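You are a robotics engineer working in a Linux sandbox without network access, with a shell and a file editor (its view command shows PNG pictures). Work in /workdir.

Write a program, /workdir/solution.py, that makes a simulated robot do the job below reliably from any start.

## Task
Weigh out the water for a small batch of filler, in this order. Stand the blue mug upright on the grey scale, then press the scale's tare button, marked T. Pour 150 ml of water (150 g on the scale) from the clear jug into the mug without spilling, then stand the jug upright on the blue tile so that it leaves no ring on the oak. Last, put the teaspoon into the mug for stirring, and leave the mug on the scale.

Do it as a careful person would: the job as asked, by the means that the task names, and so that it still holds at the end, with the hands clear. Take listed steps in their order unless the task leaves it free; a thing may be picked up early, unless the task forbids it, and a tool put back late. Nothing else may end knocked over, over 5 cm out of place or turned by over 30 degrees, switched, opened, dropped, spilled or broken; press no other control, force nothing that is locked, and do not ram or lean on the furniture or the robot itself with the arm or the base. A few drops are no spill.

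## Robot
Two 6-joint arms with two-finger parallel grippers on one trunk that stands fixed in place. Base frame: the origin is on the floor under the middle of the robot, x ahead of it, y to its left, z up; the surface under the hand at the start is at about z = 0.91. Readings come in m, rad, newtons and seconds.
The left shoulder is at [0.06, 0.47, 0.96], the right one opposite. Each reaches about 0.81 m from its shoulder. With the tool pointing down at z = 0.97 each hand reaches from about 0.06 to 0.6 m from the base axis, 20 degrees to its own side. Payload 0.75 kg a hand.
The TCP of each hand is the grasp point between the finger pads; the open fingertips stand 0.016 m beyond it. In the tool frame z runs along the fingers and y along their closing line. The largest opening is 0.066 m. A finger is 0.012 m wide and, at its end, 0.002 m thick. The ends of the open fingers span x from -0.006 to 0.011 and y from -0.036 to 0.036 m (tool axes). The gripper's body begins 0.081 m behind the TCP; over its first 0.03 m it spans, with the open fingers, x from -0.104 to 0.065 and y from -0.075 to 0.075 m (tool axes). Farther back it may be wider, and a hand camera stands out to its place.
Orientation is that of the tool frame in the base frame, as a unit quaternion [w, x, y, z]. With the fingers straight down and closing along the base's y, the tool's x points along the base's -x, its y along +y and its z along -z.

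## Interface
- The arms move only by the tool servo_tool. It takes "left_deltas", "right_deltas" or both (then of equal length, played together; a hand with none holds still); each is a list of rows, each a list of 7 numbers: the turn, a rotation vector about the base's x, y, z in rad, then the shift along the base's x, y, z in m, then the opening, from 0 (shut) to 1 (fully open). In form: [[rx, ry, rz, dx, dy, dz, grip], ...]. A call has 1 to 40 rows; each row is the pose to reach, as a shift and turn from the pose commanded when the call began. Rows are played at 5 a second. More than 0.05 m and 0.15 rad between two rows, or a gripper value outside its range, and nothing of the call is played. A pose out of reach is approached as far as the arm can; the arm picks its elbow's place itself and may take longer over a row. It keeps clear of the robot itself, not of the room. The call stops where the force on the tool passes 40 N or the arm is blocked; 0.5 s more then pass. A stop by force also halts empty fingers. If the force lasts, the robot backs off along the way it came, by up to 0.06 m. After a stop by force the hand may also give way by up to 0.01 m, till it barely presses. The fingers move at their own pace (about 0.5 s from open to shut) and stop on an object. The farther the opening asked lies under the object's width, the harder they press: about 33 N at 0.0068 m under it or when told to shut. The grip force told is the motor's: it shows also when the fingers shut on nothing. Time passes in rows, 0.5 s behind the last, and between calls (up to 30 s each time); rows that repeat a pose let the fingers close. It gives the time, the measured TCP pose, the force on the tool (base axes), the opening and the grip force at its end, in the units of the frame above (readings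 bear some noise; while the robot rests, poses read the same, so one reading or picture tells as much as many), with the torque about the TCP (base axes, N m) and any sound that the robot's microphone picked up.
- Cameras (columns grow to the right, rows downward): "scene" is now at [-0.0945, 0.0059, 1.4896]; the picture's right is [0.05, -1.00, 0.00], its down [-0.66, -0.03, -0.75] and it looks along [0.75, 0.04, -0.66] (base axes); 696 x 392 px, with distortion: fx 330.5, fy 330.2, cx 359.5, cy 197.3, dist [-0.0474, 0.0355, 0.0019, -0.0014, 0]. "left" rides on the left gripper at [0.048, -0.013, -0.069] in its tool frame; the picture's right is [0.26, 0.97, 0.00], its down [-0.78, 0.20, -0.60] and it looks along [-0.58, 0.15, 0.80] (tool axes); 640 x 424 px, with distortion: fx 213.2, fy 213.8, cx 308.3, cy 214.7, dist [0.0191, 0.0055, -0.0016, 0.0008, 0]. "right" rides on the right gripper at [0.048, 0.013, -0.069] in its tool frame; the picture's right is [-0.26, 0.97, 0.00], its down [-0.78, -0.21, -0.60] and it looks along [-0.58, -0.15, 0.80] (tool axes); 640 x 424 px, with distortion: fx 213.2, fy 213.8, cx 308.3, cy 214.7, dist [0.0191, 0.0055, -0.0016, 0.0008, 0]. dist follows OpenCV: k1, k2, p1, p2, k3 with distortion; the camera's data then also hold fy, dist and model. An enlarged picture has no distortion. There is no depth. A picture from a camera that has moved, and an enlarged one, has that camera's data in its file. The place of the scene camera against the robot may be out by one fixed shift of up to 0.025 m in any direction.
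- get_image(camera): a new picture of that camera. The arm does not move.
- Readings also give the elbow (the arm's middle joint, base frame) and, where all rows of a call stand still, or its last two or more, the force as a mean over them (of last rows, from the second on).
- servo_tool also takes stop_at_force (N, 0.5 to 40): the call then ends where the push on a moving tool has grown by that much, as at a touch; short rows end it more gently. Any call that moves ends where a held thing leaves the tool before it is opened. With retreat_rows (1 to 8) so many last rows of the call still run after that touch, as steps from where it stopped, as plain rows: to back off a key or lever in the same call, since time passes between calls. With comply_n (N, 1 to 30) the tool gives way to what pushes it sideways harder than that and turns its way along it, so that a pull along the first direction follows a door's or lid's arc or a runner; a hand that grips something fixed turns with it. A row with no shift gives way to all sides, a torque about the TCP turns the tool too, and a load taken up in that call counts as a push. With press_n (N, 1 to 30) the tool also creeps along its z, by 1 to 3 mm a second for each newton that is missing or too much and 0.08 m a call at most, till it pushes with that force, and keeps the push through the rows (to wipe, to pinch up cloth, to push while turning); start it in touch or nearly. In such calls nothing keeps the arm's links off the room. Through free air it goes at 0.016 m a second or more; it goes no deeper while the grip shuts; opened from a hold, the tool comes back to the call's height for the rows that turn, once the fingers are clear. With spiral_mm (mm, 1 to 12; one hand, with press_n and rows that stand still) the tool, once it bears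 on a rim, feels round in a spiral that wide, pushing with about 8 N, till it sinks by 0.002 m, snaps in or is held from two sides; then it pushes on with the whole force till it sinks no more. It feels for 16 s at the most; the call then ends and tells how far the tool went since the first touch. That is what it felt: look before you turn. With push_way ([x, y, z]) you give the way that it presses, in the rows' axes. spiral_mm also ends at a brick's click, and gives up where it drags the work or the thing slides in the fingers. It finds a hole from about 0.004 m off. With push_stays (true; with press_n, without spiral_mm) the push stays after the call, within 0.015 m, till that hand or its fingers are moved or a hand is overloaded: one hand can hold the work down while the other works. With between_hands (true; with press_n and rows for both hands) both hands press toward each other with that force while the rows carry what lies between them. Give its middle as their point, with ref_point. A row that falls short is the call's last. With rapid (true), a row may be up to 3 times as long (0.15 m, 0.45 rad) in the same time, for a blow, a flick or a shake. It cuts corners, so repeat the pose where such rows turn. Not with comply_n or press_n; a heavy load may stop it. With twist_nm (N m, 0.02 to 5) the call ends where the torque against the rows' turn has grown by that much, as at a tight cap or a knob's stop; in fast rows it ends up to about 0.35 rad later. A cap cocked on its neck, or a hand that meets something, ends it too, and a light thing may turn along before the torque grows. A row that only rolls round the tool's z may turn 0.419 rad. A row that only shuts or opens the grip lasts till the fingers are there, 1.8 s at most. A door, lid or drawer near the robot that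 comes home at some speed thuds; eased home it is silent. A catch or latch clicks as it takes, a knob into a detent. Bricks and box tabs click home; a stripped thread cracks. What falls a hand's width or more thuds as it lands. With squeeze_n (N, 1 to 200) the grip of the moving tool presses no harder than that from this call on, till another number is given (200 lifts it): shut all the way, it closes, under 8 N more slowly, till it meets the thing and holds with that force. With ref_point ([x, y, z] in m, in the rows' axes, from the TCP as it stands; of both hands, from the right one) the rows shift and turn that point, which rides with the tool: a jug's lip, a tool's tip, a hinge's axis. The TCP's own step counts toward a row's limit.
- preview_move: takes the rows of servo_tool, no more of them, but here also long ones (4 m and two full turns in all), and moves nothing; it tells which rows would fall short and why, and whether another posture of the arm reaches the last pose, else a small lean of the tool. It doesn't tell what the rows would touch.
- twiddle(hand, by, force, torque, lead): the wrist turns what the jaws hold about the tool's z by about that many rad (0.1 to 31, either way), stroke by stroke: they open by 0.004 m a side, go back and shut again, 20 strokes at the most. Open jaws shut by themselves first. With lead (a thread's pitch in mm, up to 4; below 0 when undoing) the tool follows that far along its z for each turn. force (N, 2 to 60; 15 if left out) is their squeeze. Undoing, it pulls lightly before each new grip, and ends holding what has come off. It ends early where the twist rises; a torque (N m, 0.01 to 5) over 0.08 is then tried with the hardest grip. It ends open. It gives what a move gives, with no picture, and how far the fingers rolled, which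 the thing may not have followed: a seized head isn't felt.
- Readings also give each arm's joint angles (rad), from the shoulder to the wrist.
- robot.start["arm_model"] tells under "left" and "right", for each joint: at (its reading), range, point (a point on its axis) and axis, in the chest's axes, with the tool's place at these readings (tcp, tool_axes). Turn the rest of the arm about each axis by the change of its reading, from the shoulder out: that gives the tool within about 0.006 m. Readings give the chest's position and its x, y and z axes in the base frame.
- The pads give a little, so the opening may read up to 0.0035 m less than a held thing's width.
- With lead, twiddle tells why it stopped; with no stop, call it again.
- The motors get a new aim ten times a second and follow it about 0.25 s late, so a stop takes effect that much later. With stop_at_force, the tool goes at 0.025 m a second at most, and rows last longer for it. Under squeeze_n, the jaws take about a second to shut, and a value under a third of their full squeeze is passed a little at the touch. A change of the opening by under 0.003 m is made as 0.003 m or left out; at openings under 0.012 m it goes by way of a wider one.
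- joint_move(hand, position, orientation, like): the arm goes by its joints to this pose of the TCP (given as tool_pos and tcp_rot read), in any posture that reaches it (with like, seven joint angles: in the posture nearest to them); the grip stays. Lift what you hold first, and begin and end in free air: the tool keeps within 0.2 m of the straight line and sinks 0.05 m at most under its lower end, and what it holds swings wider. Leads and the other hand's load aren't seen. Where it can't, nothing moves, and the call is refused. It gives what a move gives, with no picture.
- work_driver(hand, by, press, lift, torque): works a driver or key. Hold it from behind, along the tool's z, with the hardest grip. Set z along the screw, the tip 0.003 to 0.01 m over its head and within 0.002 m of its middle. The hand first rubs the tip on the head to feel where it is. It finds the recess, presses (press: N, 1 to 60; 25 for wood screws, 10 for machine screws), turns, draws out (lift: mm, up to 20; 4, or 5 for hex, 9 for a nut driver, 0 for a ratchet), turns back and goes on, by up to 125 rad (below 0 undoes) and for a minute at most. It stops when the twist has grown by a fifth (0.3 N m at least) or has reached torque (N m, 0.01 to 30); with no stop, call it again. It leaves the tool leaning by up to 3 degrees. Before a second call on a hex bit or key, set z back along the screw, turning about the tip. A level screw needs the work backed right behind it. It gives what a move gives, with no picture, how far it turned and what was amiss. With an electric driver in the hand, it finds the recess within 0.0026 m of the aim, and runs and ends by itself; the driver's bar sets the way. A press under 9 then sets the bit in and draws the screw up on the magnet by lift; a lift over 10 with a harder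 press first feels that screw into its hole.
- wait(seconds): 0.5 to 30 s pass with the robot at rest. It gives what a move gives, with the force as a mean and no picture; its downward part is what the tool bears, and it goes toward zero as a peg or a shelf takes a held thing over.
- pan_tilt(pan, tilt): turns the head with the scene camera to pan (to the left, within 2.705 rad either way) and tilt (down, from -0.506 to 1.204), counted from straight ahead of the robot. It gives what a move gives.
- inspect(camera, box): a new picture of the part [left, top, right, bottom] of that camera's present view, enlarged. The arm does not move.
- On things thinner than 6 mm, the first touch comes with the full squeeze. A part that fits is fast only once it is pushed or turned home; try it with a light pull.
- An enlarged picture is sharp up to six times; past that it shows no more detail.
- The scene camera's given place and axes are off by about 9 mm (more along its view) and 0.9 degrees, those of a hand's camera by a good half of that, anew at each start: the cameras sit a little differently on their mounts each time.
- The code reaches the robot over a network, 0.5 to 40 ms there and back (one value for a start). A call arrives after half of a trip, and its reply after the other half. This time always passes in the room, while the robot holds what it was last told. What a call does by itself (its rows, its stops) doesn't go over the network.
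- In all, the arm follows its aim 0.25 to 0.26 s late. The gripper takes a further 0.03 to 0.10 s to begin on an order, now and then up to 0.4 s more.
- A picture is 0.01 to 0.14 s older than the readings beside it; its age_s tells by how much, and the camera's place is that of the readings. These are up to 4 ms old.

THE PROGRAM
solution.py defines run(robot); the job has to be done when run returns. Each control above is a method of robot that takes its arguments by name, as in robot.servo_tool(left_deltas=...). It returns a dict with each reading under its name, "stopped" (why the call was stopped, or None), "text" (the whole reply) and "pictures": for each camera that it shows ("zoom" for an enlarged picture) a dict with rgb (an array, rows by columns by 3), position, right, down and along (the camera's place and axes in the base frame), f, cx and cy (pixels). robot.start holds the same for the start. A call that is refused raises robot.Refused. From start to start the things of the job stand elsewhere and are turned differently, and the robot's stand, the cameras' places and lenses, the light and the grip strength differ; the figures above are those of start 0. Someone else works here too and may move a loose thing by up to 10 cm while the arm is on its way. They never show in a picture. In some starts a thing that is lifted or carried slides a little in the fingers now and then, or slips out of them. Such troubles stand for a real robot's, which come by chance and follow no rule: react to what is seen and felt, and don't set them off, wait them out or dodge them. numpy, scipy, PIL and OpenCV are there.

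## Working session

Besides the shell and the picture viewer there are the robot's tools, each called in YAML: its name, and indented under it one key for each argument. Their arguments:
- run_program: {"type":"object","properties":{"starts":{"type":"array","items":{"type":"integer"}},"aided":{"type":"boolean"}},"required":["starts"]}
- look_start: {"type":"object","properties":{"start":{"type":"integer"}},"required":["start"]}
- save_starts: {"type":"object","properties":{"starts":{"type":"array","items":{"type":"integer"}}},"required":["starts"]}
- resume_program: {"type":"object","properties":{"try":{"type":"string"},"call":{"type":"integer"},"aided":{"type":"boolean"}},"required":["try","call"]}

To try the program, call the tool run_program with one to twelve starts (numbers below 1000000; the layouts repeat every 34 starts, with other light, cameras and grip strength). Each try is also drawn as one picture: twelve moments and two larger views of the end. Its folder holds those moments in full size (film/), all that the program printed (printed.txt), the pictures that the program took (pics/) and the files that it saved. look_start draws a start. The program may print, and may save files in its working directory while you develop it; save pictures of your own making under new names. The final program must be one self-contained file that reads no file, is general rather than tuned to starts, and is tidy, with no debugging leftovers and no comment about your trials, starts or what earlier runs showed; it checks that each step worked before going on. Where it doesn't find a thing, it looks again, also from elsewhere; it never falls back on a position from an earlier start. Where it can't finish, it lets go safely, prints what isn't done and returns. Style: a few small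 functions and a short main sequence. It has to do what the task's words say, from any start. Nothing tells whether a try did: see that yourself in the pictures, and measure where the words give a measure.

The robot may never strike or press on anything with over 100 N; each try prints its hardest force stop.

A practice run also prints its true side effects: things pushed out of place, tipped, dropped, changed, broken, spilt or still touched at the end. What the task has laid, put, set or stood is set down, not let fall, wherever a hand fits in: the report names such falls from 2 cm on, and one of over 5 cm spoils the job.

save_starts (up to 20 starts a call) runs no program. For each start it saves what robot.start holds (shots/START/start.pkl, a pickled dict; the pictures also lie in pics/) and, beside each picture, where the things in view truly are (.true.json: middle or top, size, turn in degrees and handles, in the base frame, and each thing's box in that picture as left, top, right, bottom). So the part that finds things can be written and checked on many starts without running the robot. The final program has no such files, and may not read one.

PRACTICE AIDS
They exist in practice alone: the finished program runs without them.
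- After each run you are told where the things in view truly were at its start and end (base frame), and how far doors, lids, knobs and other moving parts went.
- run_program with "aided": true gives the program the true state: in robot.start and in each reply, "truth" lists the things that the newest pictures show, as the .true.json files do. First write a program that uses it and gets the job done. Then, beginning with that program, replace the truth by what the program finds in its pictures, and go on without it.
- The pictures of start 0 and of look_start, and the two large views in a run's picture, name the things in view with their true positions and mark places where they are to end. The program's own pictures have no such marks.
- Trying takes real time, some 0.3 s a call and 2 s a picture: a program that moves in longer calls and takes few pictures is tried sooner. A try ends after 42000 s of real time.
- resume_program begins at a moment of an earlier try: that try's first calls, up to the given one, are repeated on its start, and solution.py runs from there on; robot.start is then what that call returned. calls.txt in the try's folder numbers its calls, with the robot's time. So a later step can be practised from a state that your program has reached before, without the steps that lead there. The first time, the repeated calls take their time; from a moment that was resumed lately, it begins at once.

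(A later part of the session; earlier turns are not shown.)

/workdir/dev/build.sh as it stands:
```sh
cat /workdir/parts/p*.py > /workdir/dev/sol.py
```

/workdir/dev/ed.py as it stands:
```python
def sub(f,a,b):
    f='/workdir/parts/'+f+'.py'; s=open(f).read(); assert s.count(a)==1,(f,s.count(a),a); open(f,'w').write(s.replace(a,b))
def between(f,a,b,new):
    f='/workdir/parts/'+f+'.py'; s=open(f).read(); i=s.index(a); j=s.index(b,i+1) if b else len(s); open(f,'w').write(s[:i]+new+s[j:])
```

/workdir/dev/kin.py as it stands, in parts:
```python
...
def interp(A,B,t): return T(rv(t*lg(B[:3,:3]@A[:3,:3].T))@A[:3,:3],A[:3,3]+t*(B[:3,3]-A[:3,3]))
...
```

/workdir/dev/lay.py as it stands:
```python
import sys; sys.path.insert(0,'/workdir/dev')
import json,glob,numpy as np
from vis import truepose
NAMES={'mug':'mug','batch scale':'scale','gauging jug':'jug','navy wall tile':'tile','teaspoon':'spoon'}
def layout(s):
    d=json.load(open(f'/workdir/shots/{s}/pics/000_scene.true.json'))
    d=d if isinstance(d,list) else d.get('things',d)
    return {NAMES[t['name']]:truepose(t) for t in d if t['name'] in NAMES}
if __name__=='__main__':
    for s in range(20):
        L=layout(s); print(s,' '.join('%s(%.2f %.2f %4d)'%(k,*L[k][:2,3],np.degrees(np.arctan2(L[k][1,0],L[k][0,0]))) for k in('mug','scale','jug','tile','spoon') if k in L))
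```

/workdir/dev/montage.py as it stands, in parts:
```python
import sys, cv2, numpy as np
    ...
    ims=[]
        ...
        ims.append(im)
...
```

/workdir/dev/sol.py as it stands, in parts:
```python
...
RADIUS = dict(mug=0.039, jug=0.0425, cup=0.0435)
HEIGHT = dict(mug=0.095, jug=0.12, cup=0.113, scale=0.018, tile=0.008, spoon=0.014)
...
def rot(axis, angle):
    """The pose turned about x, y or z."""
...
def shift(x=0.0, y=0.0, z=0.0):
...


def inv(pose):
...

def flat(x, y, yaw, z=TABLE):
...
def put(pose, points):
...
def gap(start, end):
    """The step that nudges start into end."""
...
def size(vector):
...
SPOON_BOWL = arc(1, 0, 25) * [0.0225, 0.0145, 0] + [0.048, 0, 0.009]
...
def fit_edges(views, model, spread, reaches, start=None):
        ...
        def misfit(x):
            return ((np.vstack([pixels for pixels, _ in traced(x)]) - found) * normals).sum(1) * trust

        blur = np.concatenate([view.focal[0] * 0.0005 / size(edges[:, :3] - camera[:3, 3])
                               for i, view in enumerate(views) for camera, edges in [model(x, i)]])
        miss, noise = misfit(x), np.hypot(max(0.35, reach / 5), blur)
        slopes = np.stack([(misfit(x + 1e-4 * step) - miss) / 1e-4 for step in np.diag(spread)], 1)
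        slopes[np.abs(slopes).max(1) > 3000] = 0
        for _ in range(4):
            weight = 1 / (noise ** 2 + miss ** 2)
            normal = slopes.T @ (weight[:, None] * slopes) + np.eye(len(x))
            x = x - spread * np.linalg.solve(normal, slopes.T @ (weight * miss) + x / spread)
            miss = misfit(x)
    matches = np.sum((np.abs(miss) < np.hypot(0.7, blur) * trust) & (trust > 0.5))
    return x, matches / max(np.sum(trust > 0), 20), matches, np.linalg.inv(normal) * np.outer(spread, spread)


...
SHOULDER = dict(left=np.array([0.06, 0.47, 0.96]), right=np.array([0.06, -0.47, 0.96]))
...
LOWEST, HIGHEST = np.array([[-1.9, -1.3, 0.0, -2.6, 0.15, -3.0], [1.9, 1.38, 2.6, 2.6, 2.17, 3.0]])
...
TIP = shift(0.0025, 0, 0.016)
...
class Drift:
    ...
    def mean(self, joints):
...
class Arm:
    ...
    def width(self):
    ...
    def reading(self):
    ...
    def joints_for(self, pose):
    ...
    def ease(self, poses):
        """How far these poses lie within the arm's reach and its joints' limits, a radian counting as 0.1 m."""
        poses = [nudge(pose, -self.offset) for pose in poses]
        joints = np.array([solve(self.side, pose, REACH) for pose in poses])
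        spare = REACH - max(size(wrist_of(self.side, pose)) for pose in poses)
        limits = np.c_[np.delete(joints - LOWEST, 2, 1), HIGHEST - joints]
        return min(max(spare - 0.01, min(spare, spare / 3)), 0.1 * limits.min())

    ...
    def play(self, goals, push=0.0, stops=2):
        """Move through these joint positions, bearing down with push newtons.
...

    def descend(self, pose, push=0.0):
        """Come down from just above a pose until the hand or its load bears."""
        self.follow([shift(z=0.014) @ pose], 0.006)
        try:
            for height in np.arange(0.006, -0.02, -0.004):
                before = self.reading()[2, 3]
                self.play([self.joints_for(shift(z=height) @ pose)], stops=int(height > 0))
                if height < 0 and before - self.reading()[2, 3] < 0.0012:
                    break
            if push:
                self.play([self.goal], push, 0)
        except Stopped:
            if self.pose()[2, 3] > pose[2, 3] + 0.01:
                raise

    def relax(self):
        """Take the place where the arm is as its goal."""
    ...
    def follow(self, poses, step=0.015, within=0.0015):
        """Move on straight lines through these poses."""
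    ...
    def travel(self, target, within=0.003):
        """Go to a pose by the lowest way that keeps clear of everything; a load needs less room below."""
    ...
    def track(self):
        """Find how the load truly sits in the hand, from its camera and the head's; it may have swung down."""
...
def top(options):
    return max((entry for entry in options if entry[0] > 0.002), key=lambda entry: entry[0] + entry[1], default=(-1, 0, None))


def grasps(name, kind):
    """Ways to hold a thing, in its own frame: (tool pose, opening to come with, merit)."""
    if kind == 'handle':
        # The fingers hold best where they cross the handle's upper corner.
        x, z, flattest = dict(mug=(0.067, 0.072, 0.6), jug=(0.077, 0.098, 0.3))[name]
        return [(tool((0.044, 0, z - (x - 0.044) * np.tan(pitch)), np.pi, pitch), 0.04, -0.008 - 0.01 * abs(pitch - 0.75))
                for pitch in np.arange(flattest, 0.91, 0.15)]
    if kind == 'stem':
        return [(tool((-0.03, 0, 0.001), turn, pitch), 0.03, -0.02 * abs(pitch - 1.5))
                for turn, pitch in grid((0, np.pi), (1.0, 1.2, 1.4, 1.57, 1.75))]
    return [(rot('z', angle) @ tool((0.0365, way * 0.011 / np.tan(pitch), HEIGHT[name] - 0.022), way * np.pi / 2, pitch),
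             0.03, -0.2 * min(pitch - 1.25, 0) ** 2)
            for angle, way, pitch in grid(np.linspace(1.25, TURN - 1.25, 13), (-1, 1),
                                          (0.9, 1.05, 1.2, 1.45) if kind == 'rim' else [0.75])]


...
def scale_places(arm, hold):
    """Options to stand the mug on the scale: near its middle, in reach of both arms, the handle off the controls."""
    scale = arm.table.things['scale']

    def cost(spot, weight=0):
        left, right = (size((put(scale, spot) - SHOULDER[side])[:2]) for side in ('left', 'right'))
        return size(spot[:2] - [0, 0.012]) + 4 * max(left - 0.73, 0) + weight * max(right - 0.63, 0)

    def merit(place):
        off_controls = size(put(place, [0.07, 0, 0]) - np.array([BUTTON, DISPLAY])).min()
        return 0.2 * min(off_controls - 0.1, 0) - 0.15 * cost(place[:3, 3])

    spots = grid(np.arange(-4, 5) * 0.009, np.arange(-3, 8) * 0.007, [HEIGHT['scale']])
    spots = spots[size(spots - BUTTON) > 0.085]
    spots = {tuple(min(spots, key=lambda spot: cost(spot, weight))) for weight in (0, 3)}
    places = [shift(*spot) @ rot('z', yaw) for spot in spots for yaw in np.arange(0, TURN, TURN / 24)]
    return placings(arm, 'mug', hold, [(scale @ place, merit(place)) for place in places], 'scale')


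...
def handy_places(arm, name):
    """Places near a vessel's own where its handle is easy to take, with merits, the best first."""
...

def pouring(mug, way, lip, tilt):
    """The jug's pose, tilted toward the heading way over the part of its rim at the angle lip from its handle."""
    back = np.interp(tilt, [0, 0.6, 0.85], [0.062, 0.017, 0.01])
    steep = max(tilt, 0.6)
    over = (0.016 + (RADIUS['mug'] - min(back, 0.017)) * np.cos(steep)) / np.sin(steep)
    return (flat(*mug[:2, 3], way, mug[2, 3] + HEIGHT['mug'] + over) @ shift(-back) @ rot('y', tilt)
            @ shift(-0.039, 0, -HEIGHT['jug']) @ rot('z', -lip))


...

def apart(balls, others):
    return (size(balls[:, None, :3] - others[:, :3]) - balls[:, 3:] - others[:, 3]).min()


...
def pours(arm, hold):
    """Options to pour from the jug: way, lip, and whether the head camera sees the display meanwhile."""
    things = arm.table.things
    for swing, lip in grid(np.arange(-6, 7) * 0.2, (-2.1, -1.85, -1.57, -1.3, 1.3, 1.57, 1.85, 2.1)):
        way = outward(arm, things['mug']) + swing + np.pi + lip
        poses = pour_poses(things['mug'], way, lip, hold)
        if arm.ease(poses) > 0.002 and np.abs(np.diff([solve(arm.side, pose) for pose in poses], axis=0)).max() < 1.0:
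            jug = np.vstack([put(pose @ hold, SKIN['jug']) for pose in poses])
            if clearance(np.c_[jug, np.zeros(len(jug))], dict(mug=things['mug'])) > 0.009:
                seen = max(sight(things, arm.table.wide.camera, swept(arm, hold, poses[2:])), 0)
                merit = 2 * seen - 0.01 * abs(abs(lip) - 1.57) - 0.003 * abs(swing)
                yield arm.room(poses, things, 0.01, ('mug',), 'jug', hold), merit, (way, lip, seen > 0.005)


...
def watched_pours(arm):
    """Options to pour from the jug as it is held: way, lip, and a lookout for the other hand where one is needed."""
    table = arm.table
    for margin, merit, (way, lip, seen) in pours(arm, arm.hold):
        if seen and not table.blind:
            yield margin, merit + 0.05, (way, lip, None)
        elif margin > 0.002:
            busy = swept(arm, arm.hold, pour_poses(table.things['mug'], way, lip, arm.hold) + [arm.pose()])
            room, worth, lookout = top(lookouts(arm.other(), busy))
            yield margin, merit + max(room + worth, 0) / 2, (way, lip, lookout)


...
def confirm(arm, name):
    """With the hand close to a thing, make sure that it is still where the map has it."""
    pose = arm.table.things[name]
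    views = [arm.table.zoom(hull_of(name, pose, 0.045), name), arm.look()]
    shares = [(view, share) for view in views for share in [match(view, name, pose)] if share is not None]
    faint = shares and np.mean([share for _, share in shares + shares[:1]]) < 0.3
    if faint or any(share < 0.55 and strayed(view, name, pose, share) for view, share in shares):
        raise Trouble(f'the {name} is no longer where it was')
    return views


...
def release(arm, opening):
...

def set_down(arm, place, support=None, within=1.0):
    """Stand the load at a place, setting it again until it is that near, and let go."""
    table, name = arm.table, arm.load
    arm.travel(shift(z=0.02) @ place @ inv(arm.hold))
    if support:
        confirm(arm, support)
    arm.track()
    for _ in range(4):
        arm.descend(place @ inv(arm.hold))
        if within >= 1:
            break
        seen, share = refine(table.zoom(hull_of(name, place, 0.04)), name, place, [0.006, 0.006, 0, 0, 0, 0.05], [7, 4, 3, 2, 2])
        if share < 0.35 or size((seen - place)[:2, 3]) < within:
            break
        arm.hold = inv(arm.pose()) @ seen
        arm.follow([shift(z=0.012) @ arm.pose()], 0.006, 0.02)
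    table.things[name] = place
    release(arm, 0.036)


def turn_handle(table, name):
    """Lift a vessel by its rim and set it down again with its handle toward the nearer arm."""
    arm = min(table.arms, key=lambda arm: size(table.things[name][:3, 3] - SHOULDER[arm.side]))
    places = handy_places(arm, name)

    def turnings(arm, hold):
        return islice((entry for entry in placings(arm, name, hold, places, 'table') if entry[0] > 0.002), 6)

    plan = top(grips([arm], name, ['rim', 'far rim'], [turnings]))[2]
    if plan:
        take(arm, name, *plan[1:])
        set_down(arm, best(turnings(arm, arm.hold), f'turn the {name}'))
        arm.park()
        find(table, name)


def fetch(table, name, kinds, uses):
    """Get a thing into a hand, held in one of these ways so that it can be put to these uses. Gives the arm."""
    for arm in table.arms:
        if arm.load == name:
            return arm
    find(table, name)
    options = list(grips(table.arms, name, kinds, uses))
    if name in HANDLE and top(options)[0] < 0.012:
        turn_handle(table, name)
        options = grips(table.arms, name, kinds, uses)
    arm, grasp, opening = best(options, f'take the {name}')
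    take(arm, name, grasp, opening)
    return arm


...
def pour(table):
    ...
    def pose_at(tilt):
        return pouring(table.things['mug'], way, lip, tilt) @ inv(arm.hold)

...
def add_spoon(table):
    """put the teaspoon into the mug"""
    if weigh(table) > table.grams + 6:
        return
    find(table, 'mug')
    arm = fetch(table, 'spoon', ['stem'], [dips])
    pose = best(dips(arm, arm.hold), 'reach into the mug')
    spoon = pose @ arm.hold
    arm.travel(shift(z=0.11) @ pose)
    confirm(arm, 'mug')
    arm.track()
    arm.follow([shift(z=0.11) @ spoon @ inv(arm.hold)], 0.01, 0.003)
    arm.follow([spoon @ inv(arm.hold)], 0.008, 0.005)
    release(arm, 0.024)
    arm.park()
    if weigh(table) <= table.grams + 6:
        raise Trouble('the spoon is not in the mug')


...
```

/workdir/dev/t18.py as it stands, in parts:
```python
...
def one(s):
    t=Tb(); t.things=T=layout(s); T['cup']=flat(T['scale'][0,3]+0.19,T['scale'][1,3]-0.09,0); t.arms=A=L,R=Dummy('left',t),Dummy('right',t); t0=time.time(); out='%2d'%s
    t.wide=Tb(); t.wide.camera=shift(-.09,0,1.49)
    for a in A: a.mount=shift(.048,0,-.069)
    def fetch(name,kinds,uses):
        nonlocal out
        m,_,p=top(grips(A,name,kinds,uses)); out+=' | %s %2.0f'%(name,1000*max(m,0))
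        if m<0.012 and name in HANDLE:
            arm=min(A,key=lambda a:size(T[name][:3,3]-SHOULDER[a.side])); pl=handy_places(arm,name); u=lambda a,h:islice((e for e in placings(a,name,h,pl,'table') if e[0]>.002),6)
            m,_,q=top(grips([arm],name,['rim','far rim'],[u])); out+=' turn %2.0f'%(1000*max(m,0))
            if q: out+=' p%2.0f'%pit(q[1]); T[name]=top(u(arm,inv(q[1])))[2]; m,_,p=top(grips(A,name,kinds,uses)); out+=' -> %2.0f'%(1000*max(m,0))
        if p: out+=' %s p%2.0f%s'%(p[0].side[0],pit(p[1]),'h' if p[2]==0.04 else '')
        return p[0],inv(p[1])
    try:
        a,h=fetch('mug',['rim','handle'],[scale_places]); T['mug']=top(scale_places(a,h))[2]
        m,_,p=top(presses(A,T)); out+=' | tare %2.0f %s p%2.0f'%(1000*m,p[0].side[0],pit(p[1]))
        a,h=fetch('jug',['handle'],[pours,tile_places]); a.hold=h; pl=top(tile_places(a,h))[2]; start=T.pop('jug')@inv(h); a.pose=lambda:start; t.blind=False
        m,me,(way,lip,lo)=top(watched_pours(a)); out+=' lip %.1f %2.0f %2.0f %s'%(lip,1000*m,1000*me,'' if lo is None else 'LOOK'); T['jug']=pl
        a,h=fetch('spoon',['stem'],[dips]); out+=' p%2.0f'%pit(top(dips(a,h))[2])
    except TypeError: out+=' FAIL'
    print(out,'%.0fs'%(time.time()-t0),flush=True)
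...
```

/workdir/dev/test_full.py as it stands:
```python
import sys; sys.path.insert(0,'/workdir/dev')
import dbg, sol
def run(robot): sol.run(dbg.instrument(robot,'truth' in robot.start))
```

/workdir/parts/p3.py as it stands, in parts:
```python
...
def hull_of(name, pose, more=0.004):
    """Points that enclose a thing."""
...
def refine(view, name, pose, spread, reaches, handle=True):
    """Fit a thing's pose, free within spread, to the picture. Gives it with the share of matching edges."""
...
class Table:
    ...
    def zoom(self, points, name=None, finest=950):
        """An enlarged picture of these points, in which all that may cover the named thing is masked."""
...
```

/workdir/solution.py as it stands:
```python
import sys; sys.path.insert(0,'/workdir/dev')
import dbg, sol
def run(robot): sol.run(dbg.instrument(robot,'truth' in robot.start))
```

```bash
cd /workdir && cat runs/026_start0/solution.py | head -40; cat runs/026_start0/printed.txt runs/025_start0/printed.txt | cut -c1-200; for s in 4 8 13; do echo start $s; grep -E "\-\- track|>> (take|trickle|recover|turn)|STOP" runs/027_start$s/log.txt | sed 's/  */ /g' | cut -c1-100; done
```

```text
import sys; sys.path.insert(0,'/workdir/dev')
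import dbg, sol, numpy as np
from sol import *
def rim(angle,way,pitch,depth): return rot('z', angle) @ tool((0.0365, way * depth/2 / np.tan(pitch), 0.095 - depth), way * np.pi / 2, pitch)
def run(robot):
    table,steps=dbg.resume(robot,'022_start0','stand_mug'); r=table.robot; L,R=table.arms
    sol.spin.__defaults__=None; sp=sol.spin; sol.spin=lambda v,n,p,b=0: p if b else sp(v,n,p,0)
    def state(name,arm):
        t=dbg.truths(r)[dbg.N[name]]; return np.array(t['centre'])-arm.reading()[:3,3],t['tilt']
    tests=[('mug',R,'h',(.044,.042),.9),('mug',R,'h',(.044,.05),.75),('mug',R,'h',(.044,.057),.6),('mug',R,'h',(.044,.064),.5),
           ('mug',R,'r',.032,1.2),('mug',R,'r',.032,.9),('mug',R,'r',.028,.75),('jug',L,'t',0,0),
           ('jug',L,'h',(.047,.07),.75),('jug',L,'h',(.047,.07),.45),('jug',L,'h',(.044,.083),.45),('jug',L,'h',(.044,.088),.3),('jug',L,'h',(.044,.075),.3),('jug',L,'h',(.044,.1),.25)]
    for name,arm,kind,a,pitch in tests:
        try:
            table.search(name,table); P=table.things[name]
            if kind=='t':
                pl=[(flat(0.49,0.2,np.radians(180)),0)]
                _,g,o=best(grips([arm],name,['rim'],[lambda a,h:placings(a,name,h,pl,'table')]),'turn'); take(arm,name,g,o); set_down(arm,pl[0][0]); arm.park(); continue
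            if kind=='h': g,o=tool((a[0],0,a[1]),np.pi,pitch),.04
            else: g,o=max((rim(an,w,pitch,a) for an in np.linspace(1.25,TURN-1.25,13) for w in(-1,1)),key=lambda g:pick_room(arm,name,P,g,.03)+0.01*((P@g)[:2,2]@[.9,.4])),.03
            room=pick_room(arm,name,P,g,o)
            if room<-0.003: print(name,kind,a,pitch,'no room %.3f'%room); continue
            take(arm,name,g,o); p0,t0=state(name,arm); out='w%.1f t%.0f'%(1000*arm.width(),t0)
            for s in (20,15,12,9.5,7.5,6,4.5,3.5,2.5):
                rep=r.servo_tool(**{arm.side+'_deltas':[[0]*7]*6},squeeze_n=s); arm.reply=rep; p,t=state(name,arm)
                out+=' | %.1f: %.0fmm %.0f'%(rep[arm.side+'_grip_force'],1000*size(p-p0),t)
                if size(p-p0)>0.006 or abs(t-t0)>4: break
            r.servo_tool(**{arm.side+'_deltas':[[0]*7]},squeeze_n=200)
            print(name,kind,a,pitch,out)
            arm.track(); set_down(arm,arm.home); arm.park()
        except Trouble as e:
            print(name,kind,a,pitch,e); recover(table)
mug h (0.044, 0.042) 0.9 w7.6 t0 | 20.2: 1mm 0 | 16.7: 1mm 0 | 13.1: 1mm 0 | 10.5: 1mm 0 | 9.8: 1mm 0 | 7.2: 1mm 0 | 6.6: 1mm 0 | 5.6: 12mm 14
mug h (0.044, 0.05) 0.75 w8.6 t0 | 20.7: 1mm 0 | 16.5: 1mm 0 | 13.2: 1mm 0 | 10.4: 1mm 0 | 6.6: 1mm 1 | 6.9: 1mm 1 | 6.5: 1mm 1 | 3.8: 12mm 17
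mug h (0.044, 0.057) 0.6 w9.6 t0 | 20.7: 0mm 0 | 16.9: 1mm 0 | 13.4: 1mm 0 | 10.6: 1mm 0 | 7.0: 1mm 0 | 6.8: 1mm 0 | 7.6: 1mm 0 | 3.4: 12mm 18
mug h (0.044, 0.064) 0.5 the mug is no longer where it was
mug r 0.032 1.2 w4.8 t5 | 19.8: 6mm 6 | 16.9: 7mm 6
mug r 0.032 0.9 w8.0 t5 | 20.0: 1mm 5 | 16.9: 1mm 5 | 12.8: 1mm 6 | 10.6: 2mm 6 | 10.2: 2mm 6 | 7.4: 11mm 16
mug r 0.028 0.75 w5.6 t16 | 20.1: 1mm 16 | 16.6: 1mm 16 | 13.4: 1mm 16 | 10.3: 3mm 16 | 7.9: 6mm 17
jug h (0.047, 0.07) 0.75 w4.8 t2 | 21.0: 1mm 2 | 17.0: 0mm 3 | 13.5: 1mm 3 | 9.8: 0mm 3 | 6.8: 0mm 3 | 6.6: 0mm 3 | 6.9: 1mm 3 | 3.6: 1mm 3 | 4.0: 1mm 3
jug h (0.047, 0.07) 0.45 w5.2 t5 | 20.3: 3mm 8 | 16.9: 4mm 10
jug h (0.044, 0.083) 0.45 w6.8 t1 | 20.4: 1mm 1 | 16.5: 1mm 1 | 13.1: 1mm 1 | 10.5: 1mm 1 | 7.0: 1mm 2 | 6.5: 1mm 2 | 7.4: 1mm 2 | 3.4: 14mm 20
jug h (0.044, 0.088) 0.3 w7.8 t1 | 20.2: 1mm 1 | 16.9: 1mm 1 | 13.3: 0mm 1 | 10.4: 0mm 1 | 6.4: 1mm 2 | 7.0: 1mm 2 | 2.8: 16mm 22
jug h (0.044, 0.075) 0.3 w5.0 t1 | 20.4: 1mm 1 | 16.4: 1mm 1 | 13.6: 3mm 2 | 9.7: 13mm 13
jug h (0.044, 0.1) 0.25 w11.2 t2 | 20.5: 14mm 17
mug h (0.047, 0.05) 0.75 w8.6 t0 | 20.4: 1mm 0 | 17.2: 0mm 0 | 13.4: 1mm 0 | 9.5: 7mm 10
mug h (0.046, 0.024) 0.8 w14.0 t17 | 19.9: 2mm 16 | 16.8: 2mm 15 | 13.4: 2mm 14 | 10.4: 2mm 14 | 9.9: 2mm 14 | 6.1: 3mm 14 | 7.0: 3mm 14 | 3.2: 3mm 14 | 3.0: 3mm 14
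mug h (0.046, 0.024) 1.05 w13.8 t18 | 21.0: 1mm 17 | 16.8: 2mm 17 | 13.5: 1mm 17 | 9.6: 1mm 16 | 9.3: 2mm 16 | 6.5: 1mm 16 | 6.7: 1mm 16 | 3.4: 1mm 16 | 3.3: 2mm 16
mug h (0.046, 0.068) 0.45 the mug is no longer where it was
mug h (0.058, 0.03) 1.1 w13.6 t17 | 19.8: 0mm 17 | 16.7: 0mm 17 | 13.6: 0mm 18 | 9.9: 1mm 18 | 9.7: 1mm 19 | 6.7: 1mm 19 | 6.6: 1mm 19 | 3.3: 1mm 19 | 3.6: 2mm 19
mug r 0.022 1.2 w5.2 t1 | 20.1: 2mm 1 | 16.4: 2mm 2 | 13.3: 2mm 2 | 9.4: 1mm 2 | 9.8: 2mm 2 | 8.0: 4mm 5 | 6.0: 9mm 8
mug r 0.022 0.8 w7.6 t2 | 20.3: 1mm 2 | 16.3: 1mm 2 | 13.4: 1mm 2 | 10.4: 1mm 3 | 7.9: 17mm 17
mug r 0.022 0.6 w5.0 t3 | 21.0: 2mm 3 | 16.3: 7mm 7
mug r 0.032 1.0 the handle of the mug points elsewhere
jug h (0.047, 0.07) 0.75 w5.2 t1 | 20.8: 2mm 1 | 17.0: 1mm 1 | 14.1: 1mm 1 | 9.9: 1mm 1 | 7.3: 1mm 1 | 7.4: 1mm 1 | 7.4: 2mm 1 | 3.4: 1mm 2 | 4.4: 1mm 2
jug h (0.047, 0.07) 0.45 no room -0.013
jug h (0.047, 0.092) 0.45 no room -0.014
jug h (0.06, 0.045) 0.9 w8.0 t14 | 20.4: 1mm 14 | 17.0: 2mm 14 | 13.6: 2mm 13 | 9.7: 2mm 13 | 9.8: 2mm 13 | 6.9: 2mm 13 | 7.1: 2mm 13 | 3.8: 3mm 12 | 3.6: 3mm 12
jug h (0.047, 0.035) 0.75 w5.6 t13 | 19.9: 1mm 12 | 17.6: 1mm 12 | 13.4: 2mm 12 | 10.3: 2mm 12 | 7.3: 2mm 12 | 6.9: 2mm 12 | 6.7: 2mm 12 | 3.7: 2mm 12 | 3.4: 2mm 12
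start 4
 >> turn_handle mug
 >> take mug
 -- track (613 -249 934 y87 t2) ERR [-0.7 -1.4 0.6] yaw 88 tilt 1
 -- track (585 -259 932 y159 t3) ERR [-5.3 -0.7 0.7] yaw 159 tilt 1
 >> take mug
 -- track (583 -262 934 y158 t2) ERR [-0.2 -2.1 0.3] yaw 159 tilt 1
 -- track (610 -8 951 y-159 t1) ERR [-4.5 -1.3 2.5] yaw -156 tilt 2
 >> turn_handle jug
 >> take jug
 -- track (536 315 930 y156 t4) ERR [-2.1 1.9 0.6] yaw 153 tilt 3
 -- track (538 319 924 y175 t3) ERR [ 0.2 2.9 -5.4] yaw 174 tilt 2
 >> take jug
 -- track (512 321 923 y173 t16) ERR [ 0.8 0.5 -0.6] yaw 174 tilt 18
 -- track (648 92 968 y163 t3) ERR [-5.1 0.1 4. ] yaw 164 tilt 4
 -- track (658 104 1004 y163 t31) ERR [-7.6 -1.1 2.6] yaw 163 tilt 30
 >> trickle
 -- track (673 122 1034 y162 t62) ERR [-1.6 -1.3 0.8] yaw 163 tilt 61
 >> trickle
 -- track (666 125 1036 y163 t61) ERR [ 0.1 -1.4 -0.2] yaw 163 tilt 61
 >> trickle
 -- track (727 357 944 y-167 t0) ERR [-3.4 -0.3 3.1] yaw -167 tilt 0
 >> take spoon
 -- track (450 80 930 y-70 t10) ERR [-1.8 0.2 0. ] yaw -69 tilt 2
 -- track (624 -10 1128 y-61 t104) ERR [-3.7 -0.3 0.8] yaw -59 tilt 105
start 8
 >> turn_handle mug
 >> take mug
 >> recover
 >> turn_handle mug
 >> take mug
 -- track (443 -233 933 y99 t1) ERR [-0.3 -1.3 -0.9] yaw 97 tilt 1
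 -- track (441 -235 930 y-177 t1) ERR [-1.2 -1.2 1. ] yaw -179 tilt 0
 >> take mug
 -- track (441 -243 934 y-177 t2) ERR [-0.4 -2.7 -0.9] yaw -177 tilt 1
 -- track (624 19 952 y-151 t1) ERR [-3.6 -0.8 3.6] yaw -149 tilt 3
 >> turn_handle jug
 >> take jug
 -- track (436 181 930 y52 t4) ERR [ 0.8 0.5 -1.5] yaw 53 tilt 4
 -- track (443 181 928 y113 t1) ERR [ 0.4 1.1 -1.7] yaw 115 tilt 1
 >> take jug
 -- track (428 208 920 y116 t16) ERR [-0.9 -1.2 -0.1] yaw 117 tilt 16
 -- track (650 125 952 y165 t10) ERR [ 2.5 2.2 -1. ] yaw 166 tilt 13
 -- track (669 124 1001 y163 t28) ERR [ 2.3 0.9 -0.2] yaw 166 tilt 29
 >> trickle
 -- track (670 291 938 y-172 t2) ERR [ 2.4 5.1 -2.4] yaw -172 tilt 3
 >> take spoon
 -- track (383 -21 929 y75 t9) ERR [-2.4 -2. -0.8] yaw 76 tilt 3
 -- track (643 23 1127 y36 t97) ERR [ 0.4 -1.9 -0.1] yaw 34 tilt 97
 >> recover
 -- track (640 23 1125 y50 t91) ERR [ 0.6 -1.4 1.1] yaw 24 tilt 93
 -- track (377 -21 934 y76 t6) ERR [-4.1 -1.6 2.8] yaw 76 tilt 5
 >> take spoon
 -- track (370 -34 930 y74 t4) ERR [-1.3 -2.1 -1. ] yaw 74 tilt 2
 -- track (644 27 1121 y23 t96) ERR [ 4.6 2.8 -4.9] yaw 2 tilt 92
start 13
 >> take mug
 -- track (605 -343 934 y31 t9) ERR [ 0.6 -0.5 1. ] yaw 33 tilt 8
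 -- track (543 -76 952 y19 t1) ERR [1. 0.2 1.9] yaw 21 tilt 1
 >> turn_handle jug
 >> take jug
 -- track (493 179 935 y-30 t1) ERR [-0.9 1.7 0.1] yaw -30 tilt 1
 -- track (471 192 927 y-140 t1) ERR [-0.3 1.7 -3.8] yaw -141 tilt 1
 >> take jug
 -- track (466 193 935 y-142 t5) ERR [-2.7 -1.3 3.4] yaw -142 tilt 1
 -- track (602 -3 965 y143 t5) ERR [-3.8 0.7 1.7] yaw 143 tilt 6
 -- track (617 10 1000 y143 t31) ERR [ 0.7 -1.2 -0.1] yaw 143 tilt 31
 >> trickle
 -- track (622 30 1025 y144 t61) ERR [-0.8 -1.6 -0.9] yaw 143 tilt 60
 >> trickle
 -- track (692 154 940 y129 t2) ERR [ 4.4 0. -0.7] yaw 131 tilt 1
 >> take spoon
 -- track (393 -176 928 y108 t6) ERR [ 2.8 -5.1 -5.6] yaw 113 tilt 1
 -- track (544 -75 1120 y-101 t82) ERR [-3.4 -1.3 1.3] yaw -92 tilt 83grep: warning: stray \ before -
grep: warning: stray \ before -
grep: warning: stray \ before -
```

```bash
cd /workdir && for s in 1 4 8 9 10 11 12 13; do echo start $s; awk '/>> take jug/{b=""} {l[NR]=$0} /-- track/&&b==""&&seen{b=1; for(i=NR-16;i<=NR;i++) if(l[i]~/servo|track|register  /) print l[i]; seen=0; print ""} />> take jug/{seen=(prev!~/turn_handle/)} {prev=$0}' runs/027_start$s/log.txt | sed 's/  */ /g;s/servo_tool //' | cut -c1-90 | tail -8; done
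```

```text
start 1
366 t426.2 l n1 p[ 455.6 152. 1002.5] F[ 11.5 -10.9 -3.2] w39.5
 -- register n107 [ 1. 0.7 -1.6 -6.1 -6.2 -5.9]
369 t427.9 l n1 p[ 455.4 152.5 1002.9] F[ 7.7 -9. -0.8] w7.3
370 t429.1 l n3 p[ 460.6 148.9 1037.9] F[ 0.6 -1.1 -14.9] w7.3
371 t429.8 l n1 p[ 454.9 150.2 1029.3] F[ 11.5 -12.9 -9.2] w7.3
 -- register n67 [-0.4 0.3 -1.9 -3.4 -6.5 -0.7]
 -- track (511 130 926 y159 t14) ERR [-0.1 3.6 0.7] yaw 158 tilt 14

start 4
195 t224.3 l n1 p[ 468.2 281.7 1010.4] F[-3. -0.5 -9.2] w39.6
 -- register n116 [-1.2 0.5 1.1 2.7 -1.3 1.6]
198 t225.9 l n1 p[ 469.5 282. 1011.6] F[-0.4 -3.1 -1.7] w9.8
199 t227.0 l n3 p[ 473.3 281.6 1044.3] F[ 0.2 -1.6 -13.7] w9.7
200 t227.7 l n1 p[ 470. 283.4 1036.9] F[ 4.2 -6.2 -0.6] w9.7
 -- register n57 [ 0.1 -3.3 0.6 1.6 10.5 4.5]
 -- track (512 321 923 y173 t16) ERR [ 0.8 0.5 -0.6] yaw 174 tilt 18

start 8
199 t247.4 l n1 p[ 429.4 226.4 1011.5] F[ 6.1 -1.4 -7.1] w40.2
 -- register n96 [ 1.7 -0.5 -0.7 2.3 -0.9 -3.5]
202 t248.9 l n1 p[ 429.5 226.4 1012.1] F[ 4.4 -0.5 -1.9] w7.8
203 t250.0 l n3 p[ 429.5 224.6 1040.7] F[ 2.8 -3.3 -13. ] w7.8
204 t250.9 l n1 p[ 426.8 226.9 1032.9] F[3.2 0.1 0.5] w7.8
 -- register n68 [ 1.5 -0.8 -1. 1.4 -2.6 0.3]
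 -- track (428 208 920 y116 t16) ERR [-0.9 -1.2 -0.1] yaw 117 tilt 16

start 9
222 t279.0 l n1 p[ 380.9 417.8 1002.2] F[-9.4 -3.5 -1.7] w40.0
 -- register n135 [ 1.2 3.3 -1.6 0.3 -5.2 -7. ]
225 t281.0 l n1 p[ 381.5 418.1 1002.1] F[-11.5 -4.6 -0.3] w6.2
226 t282.1 l n3 p[ 382. 417.4 1027.2] F[ 0.7 -0.2 -11.8] w6.2
227 t282.8 l n1 p[ 379.6 416.6 1024.2] F[11.7 5.6 -3.4] w6.2
 -- register n128 [-4. -1.2 2.7 4.1 3.8 7. ]
 -- track (386 371 931 y87 t1) ERR [ 1.6 2.4 -1.8] yaw 88 tilt 0

start 10
 -- register n128 [ 0.1 0.9 1.3 5.7 10.4 4.9]
123 t142.6 l n1 p[387.3 376. 994. ] F[-1.9 1.7 6.2] w5.9
124 t143.7 l n3 p[ 389.9 375.8 1020.8] F[ 0.7 0.1 -13.9] w5.9
125 t144.4 l n1 p[ 388.5 375.6 1019.6] F[5.3 0. 2.4] w5.9
126 t145.1 l n1 p[ 388.4 376.4 1018.4] F[3.9 0.1 2.5] w5.9
 -- register n68 [ 4.4 -0.1 -0. 3.7 7.3 -5.1]
 -- track (431 329 927 y103 t6) ERR [ 0.7 3.1 -3. ] yaw 106 tilt 4

start 11
127 t169.5 l n1 p[398.4 287.2 982.4] F[-16.2 3.8 -3.5] w39.9
 -- register n76 [-0.2 -0.2 0.2 -1.4 1.7 -1.1]
130 t171.1 l n1 p[399.3 286.9 982.3] F[-6. 2.5 1.5] w4.0
131 t172.2 l n3 p[ 399.7 284.6 1006.9] F[ -1.1 0.3 -13.6] w5.9
132 t172.9 l n1 p[ 396.9 288. 1003.9] F[19.5 -4.9 0.7] w5.9
 -- register n94 [-1.9 -2.7 -0. 4.7 -8. 8.4]
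 -- track (396 264 912 y55 t8) ERR [0.1 2.5 0.5] yaw 53 tilt 4

start 12
 -- register n174 [-1.6 -0.1 -1.1 -1.3 -1.9 1.9]
109 t129.3 l n1 p[379. 365.8 998.7] F[-2.1 -2.3 5.6] w6.8
110 t130.4 l n3 p[ 382.8 365.1 1031. ] F[ 3.2 -1.1 -12.7] w6.8
111 t131.1 l n1 p[ 380.7 367.3 1025.3] F[-0.1 -1. 3. ] w6.8
112 t131.8 l n1 p[ 380.6 367.6 1021.3] F[-1.3 -0.8 1.6] w6.8
 -- register n139 [ 0.7 -0.5 -2.5 -3.9 -3.9 -1.1]
 -- track (432 331 935 y133 t1) ERR [-3.3 -1.5 1.4] yaw 134 tilt 1

start 13
148 t193.9 l n1 p[424.8 161.3 997. ] F[ 0.6 -3.7 5.6] w39.8
 -- register n97 [ -1.4 -0.2 1.1 -11.7 3.8 -1.9]
151 t195.5 l n1 p[424.4 161.3 995.4] F[-2.6 0.2 5. ] w5.3
152 t196.7 l n3 p[ 426.5 160.5 1022.8] F[ -0.3 0.6 -12.2] w5.3
153 t197.4 l n1 p[ 424.3 163. 1019.9] F[ 4.7 -9.4 1.6] w5.3
 -- register n57 [ 3.7 -1. -4.4 12.6 -3.8 5.6]
 -- track (466 193 935 y-142 t5) ERR [-2.7 -1.3 3.4] yaw -142 tilt 1
```

```bash
cd /workdir && cat > dev/t38.py <<'E'
import sys; sys.path.insert(0,'/workdir/dev')
import dbg, pickle, glob
from sol import *
for f in sys.argv[1:]:
    t,_,n=pickle.load(open(f+'/ck_stand_jug.pkl','rb')); a=[a for a in t.arms if a.load][0]
    g=inv(a.hold); print(f,'tip',1000*(g@TIP)[:3,3],'tcp',1000*g[:3,3],'pitch %.0f'%np.degrees(np.arcsin(-g[2,2])),'w%.1f'%(1000*a.width()))
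E
python dev/t38.py runs/027_start* runs/024_start[2356]; python - <<'E'
import sys,glob; sys.path.insert(0,'dev')
from montage import montage
fs=[]
for s,n in((4,198),(8,202),(13,151)):
    a=[f for f in sorted(glob.glob('runs/027_start%d/pics/*_left.png'%s))]
    print(s,[f.split('/')[-1][:3] for f in a])
E
```

```text
runs/027_start1 tip [39.7  1.2 87.3] tcp [55.6  1.4 90.3] pitch 2 w7.0
runs/027_start10 tip [46.9  0.7 78.2] tcp [59.8  0.2 87.9] pitch 28 w5.9
runs/027_start11 tip [44.2 -0.  71.1] tcp [53.6  0.2 84.3] pitch 46 w5.6
runs/027_start12 tip [39.4 -0.5 79.6] tcp [52.9 -0.3 88.6] pitch 25 w6.4
runs/027_start13 tip [42.1  1.4 73.9] tcp [53.9  1.6 85. ] pitch 35 w5.0
runs/027_start4 tip [39.   1.8 95.7] tcp [55.1  1.8 97.1] pitch -4 w9.6
runs/027_start8 tip [41.5  1.  92.9] tcp [57.5  2.  95.4] pitch 0 w5.5
runs/027_start9 tip [47.8  2.2 81.7] tcp [60.3  2.1 92.1] pitch 31 w6.0
runs/024_start2 tip [45.9  0.5 68.9] tcp [53.9  0.8 83. ] pitch 51 w4.8
runs/024_start3 tip [44.7  1.4 72.5] tcp [56.6  2.  83.5] pitch 34 w4.9
runs/024_start5 tip [44.5  1.1 69.6] tcp [54.4  1.3 82.4] pitch 44 w4.5
runs/024_start6 tip [47.3  2.2 70. ] tcp [57.5  1.8 82.6] pitch 42 w4.8
4 ['000', '026', '028', '169', '173', '178', '183', '188', '207', '212', '220', '224', '231', '232', '237', '314', '337', '392', '393', '452', '456', '463', '468', '474', '475']
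8 ['000', '023', '025', '172', '178', '181', '186', '191', '215', '218', '226', '231', '238', '239', '245', '331', '332']
13 ['000', '025', '027', '117', '122', '125', '131', '139', '159', '166', '171', '175', '183', '184', '190', '267', '331', '332']
```

```bash
cd /workdir && python - <<'E'
import sys; sys.path.insert(0,'dev')
from ed import *
between('p5','''    def descend(''','''            if push:''','''    def descend(self, pose, push=0.0):
        """Come down from just above a pose until the hand or its load bears; a halt higher up may be mere friction."""
        self.follow([shift(z=0.014) @ pose], 0.006)
        try:
            halts = 0
            for height in np.arange(0.006, -0.036, -0.004):
                before = self.reading()[2, 3]
                self.play([self.joints_for(shift(z=height) @ pose)], stops=int(height > 0))
                halts = halts + 1 if before - self.reading()[2, 3] < 0.0012 else 0
                if height < 0 and halts > max(self.pose()[2, 3] - pose[2, 3], 0) / 0.003:
                    break
''')
sub('p5','''        limits = np.c_[np.delete(joints - LOWEST, 2, 1), HIGHEST - joints]
''','''        limits = np.c_[np.delete((joints - LOWEST) * [1, 1, 1, 1, 2.5, 1], 2, 1), HIGHEST - joints]
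''')
between('p7','''    for _ in range(4):
        arm.descend(place''','''    table.things[name] = place''','''    for again in (True, True, False):
        arm.descend(place @ inv(arm.hold))
        if not (again and within) or abs((arm.pose() @ arm.hold)[2, 3] - place[2, 3]) > 0.008:
            break
        view = table.zoom(hull_of(name, place, 0.04))
        seen, share = refine(view, name, place, [0.006, 0.006, 0, 0, 0, 0.05], [7, 4, 3, 2, 2])
        if share < 0.4 or size((seen - place)[:2, 3]) < within:
            break
        arm.hold = inv(arm.pose()) @ seen
        arm.relax()
        arm.follow([shift(z=0.016) @ arm.pose()], 0.008, 0.006)
''')
sub('p7','def set_down(arm, place, support=None, within=1.0):\n    """Stand the load at a place, setting it again until it is that near, and let go."""',
 'def set_down(arm, place, support=None, within=None):\n    """Stand the load at a place and let go; given a distance within, set it again where it is farther off."""')
sub('p6','0.04, -0.008 - 0.01 * abs(pitch - 0.75))','0.04, -0.004 - 0.14 * (pitch - 0.75) ** 2)')
sub('p6','''    return max((entry for entry in options if entry[0] > 0.002), key=lambda entry: entry[0] + entry[1], default=(-1, 0, None))''',
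'''    """The option with the highest score. Beyond 0.018 m more margin counts less."""
    return max((option for option in options if option[0] > 0.002), default=(-1, 0, None),
               key=lambda option: option[0] + option[1] - 0.5 * max(option[0] - 0.018, 0))''')
sub('p6','np.arange(-4, 5) * 0.009, np.arange(-3, 8) * 0.007','np.arange(-6, 7) * 0.007, np.arange(-4, 8) * 0.007')
between('p6','''def pouring(''','''def apart(''','''def pouring(arm, way, lip, tilt):
    """The jug's pose, tilted toward the heading way over the part of its rim at the angle lip from its handle."""
    mug = arm.table.things['mug']
    toward = SHOULDER[arm.side][:2] - mug[:2, 3]
    aim = mug[:2, 3] + toward / size(toward) * np.clip(size(toward) - 0.78, 0, 0.007)
    back = np.interp(tilt, [0, 0.6, 0.85], [0.062, 0.017, 0.01])
    steep = max(tilt, 0.6)
    over = (0.016 + (RADIUS['mug'] - min(back, 0.017)) * np.cos(steep)) / np.sin(steep)
    return (flat(*aim, way, mug[2, 3] + HEIGHT['mug'] + over) @ shift(-back) @ rot('y', tilt)
            @ shift(-0.039, 0, -HEIGHT['jug']) @ rot('z', -lip))


def pour_poses(arm, way, lip, hold):
    return [pouring(arm, way, lip, tilt) @ inv(hold) for tilt in (0, 0.3, 0.6, 0.85, 1.1, 1.4)]


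''')
sub('p6',"poses = pour_poses(things['mug'], way, lip, hold)","poses = pour_poses(arm, way, lip, hold)")
sub('p6',"pour_poses(table.things['mug'], way, lip, arm.hold)","pour_poses(arm, way, lip, arm.hold)")
sub('p7',"pouring(table.things['mug'], way, lip, tilt)","pouring(arm, way, lip, tilt)")
sub('p7','''    places = handy_places(arm, name)

''','''    places = handy_places(arm, name)
    change = gap(table.things[name], places[0][0])
    if size(change[:3]) < 0.02 and size(change[3:]) < 0.3:
        return

''')
sub('p7','for view, share in shares):','for view, share in shares[:1]):')
between('p7','''    spoon = pose @ arm.hold
''','''    release(arm, 0.024)''','''    bowl = put(pose @ arm.hold, SPOON_BOWL).mean(0)
    arm.travel(shift(z=0.11) @ pose)
    confirm(arm, 'mug')
    arm.track()
    pose = shift(*bowl - put(pose @ arm.hold, SPOON_BOWL).mean(0)) @ pose
    arm.follow([shift(z=0.11) @ pose], 0.01, 0.003)
    arm.follow([pose], 0.008, 0.005)
''')
E
sh dev/build.sh; sed -i 's/a.hold=h; pl=top/a.hold=h; pl=top/' dev/t18.py; python dev/t18.py | sort -n
```

```text
 0 | mug 35 r p43h | tare 12 l p45 | jug 27 l p43h lip 1.6 34 38 LOOK | spoon  5 r p80 p 4 4s
 1 | mug  0 turn 15 p43 -> 34 r p34h | tare 27 r p67 | jug 15 l p26h lip 1.6 15 65  | spoon 21 r p90 p14 2s
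 2 | mug  0 turn 35 p69 -> 31 r p34h | tare 35 l p74 | jug 34 l p43h lip -1.6 34 79  | spoon 24 l p80 p17 6s
 3 | mug 30 r p43h | tare 35 r p60 | jug  4 turn 35 p83 -> 28 l p43h lip 1.6 28 80  | spoon 26 l p69 p14 5s
 4 | mug  0 turn 32 p60 -> 35 r p43h | tare 14 r p37 | jug 21 l p34h lip 1.6 30 80  | spoon 18 l p80 p 3 3s
 5 | mug 35 r p43h | tare 35 r p60 | jug  0 turn 22 p69 -> 31 l p43h lip 1.6 31 80  | spoon 20 r p80 p10 3s
 6 | mug  7 turn 35 p83 -> 35 r p43h | tare 34 l p74 | jug  0 turn 35 p83 -> 34 l p43h lip 1.6 34 80  | spoon 24 l p80 p17 9s
 7 | mug 23 r p52 | tare 35 r p60 | jug 34 l p43h lip -1.6 34 80  | spoon 26 r p69 p21 4s
 8 | mug  0 turn 35 p69 -> 33 r p34h | tare 23 r p60 | jug  0 turn 35 p69 -> 32 l p34h lip 1.6 32 80  | spoon 12 r p69 p 7 5s
 9 | mug  0 turn 24 p60 -> 35 r p34h | tare 35 l p74 | jug 34 l p43h lip 1.9 34 76  | spoon 14 l p80 p 4 4s
10 | mug 35 r p43h | tare 35 r p67 | jug 34 l p43h lip 1.6 34 80  | spoon 14 l p80 p 4 3s
11 | mug 35 r p43h | tare 35 l p45 | jug 21 l p43h lip 1.6 34 34 LOOK | spoon 26 r p69 p14 3s
12 | mug 35 r p43h | tare 35 l p52 | jug 33 l p34h lip 1.6 34 19 LOOK | spoon 11 r p80 p17 3s
13 | mug 12 r p60 | tare 35 r p60 | jug  0 turn 25 p69 -> 33 l p34h lip 1.6 34 79  | spoon 24 r p80 p17 6s
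14 | mug 35 r p43h | tare 35 r p52 | jug 34 l p43h lip 1.6 34 80  | spoon 16 l p57 p19 4s
15 | mug 35 r p69 | tare 32 r p67 | jug  0 turn 35 p83 -> 34 l p43h lip 1.6 34 80  | spoon 24 r p80 p17 11s
16 | mug 31 r p52 | tare 35 r p60 | jug 26 l p43h lip -1.6 26 80  | spoon 24 r p80 p17 3s
17 | mug  3 turn 29 p60 -> 28 r p43h | tare 35 r p67 | jug 12 turn 22 p69 -> 18 l p34h lip -1.6 18 62  | spoon 24 r p80 p17 4s
18 | mug 29 r p34h | tare 12 r p37 | jug 34 l p43h lip 1.6 34 75  | spoon 13 l p80 p 4 2s
19 | mug 22 r p69 | tare 35 r p74 | jug  0 turn 35 p69 -> 35 l p26h lip 1.6 35 75  | spoon 24 r p80 p17 6s
```

```bash
cd /workdir && python - <<'E'
import sys; sys.path.insert(0,'dev')
from ed import *
sub('p7','top(options)[0] < 0.012','top(options)[0] < 0.01')
E
sed -i 's/m<0.012/m<0.01/' dev/t18.py; sh dev/build.sh; cp dev/test_full.py solution.py
```

```text
(no output)
```

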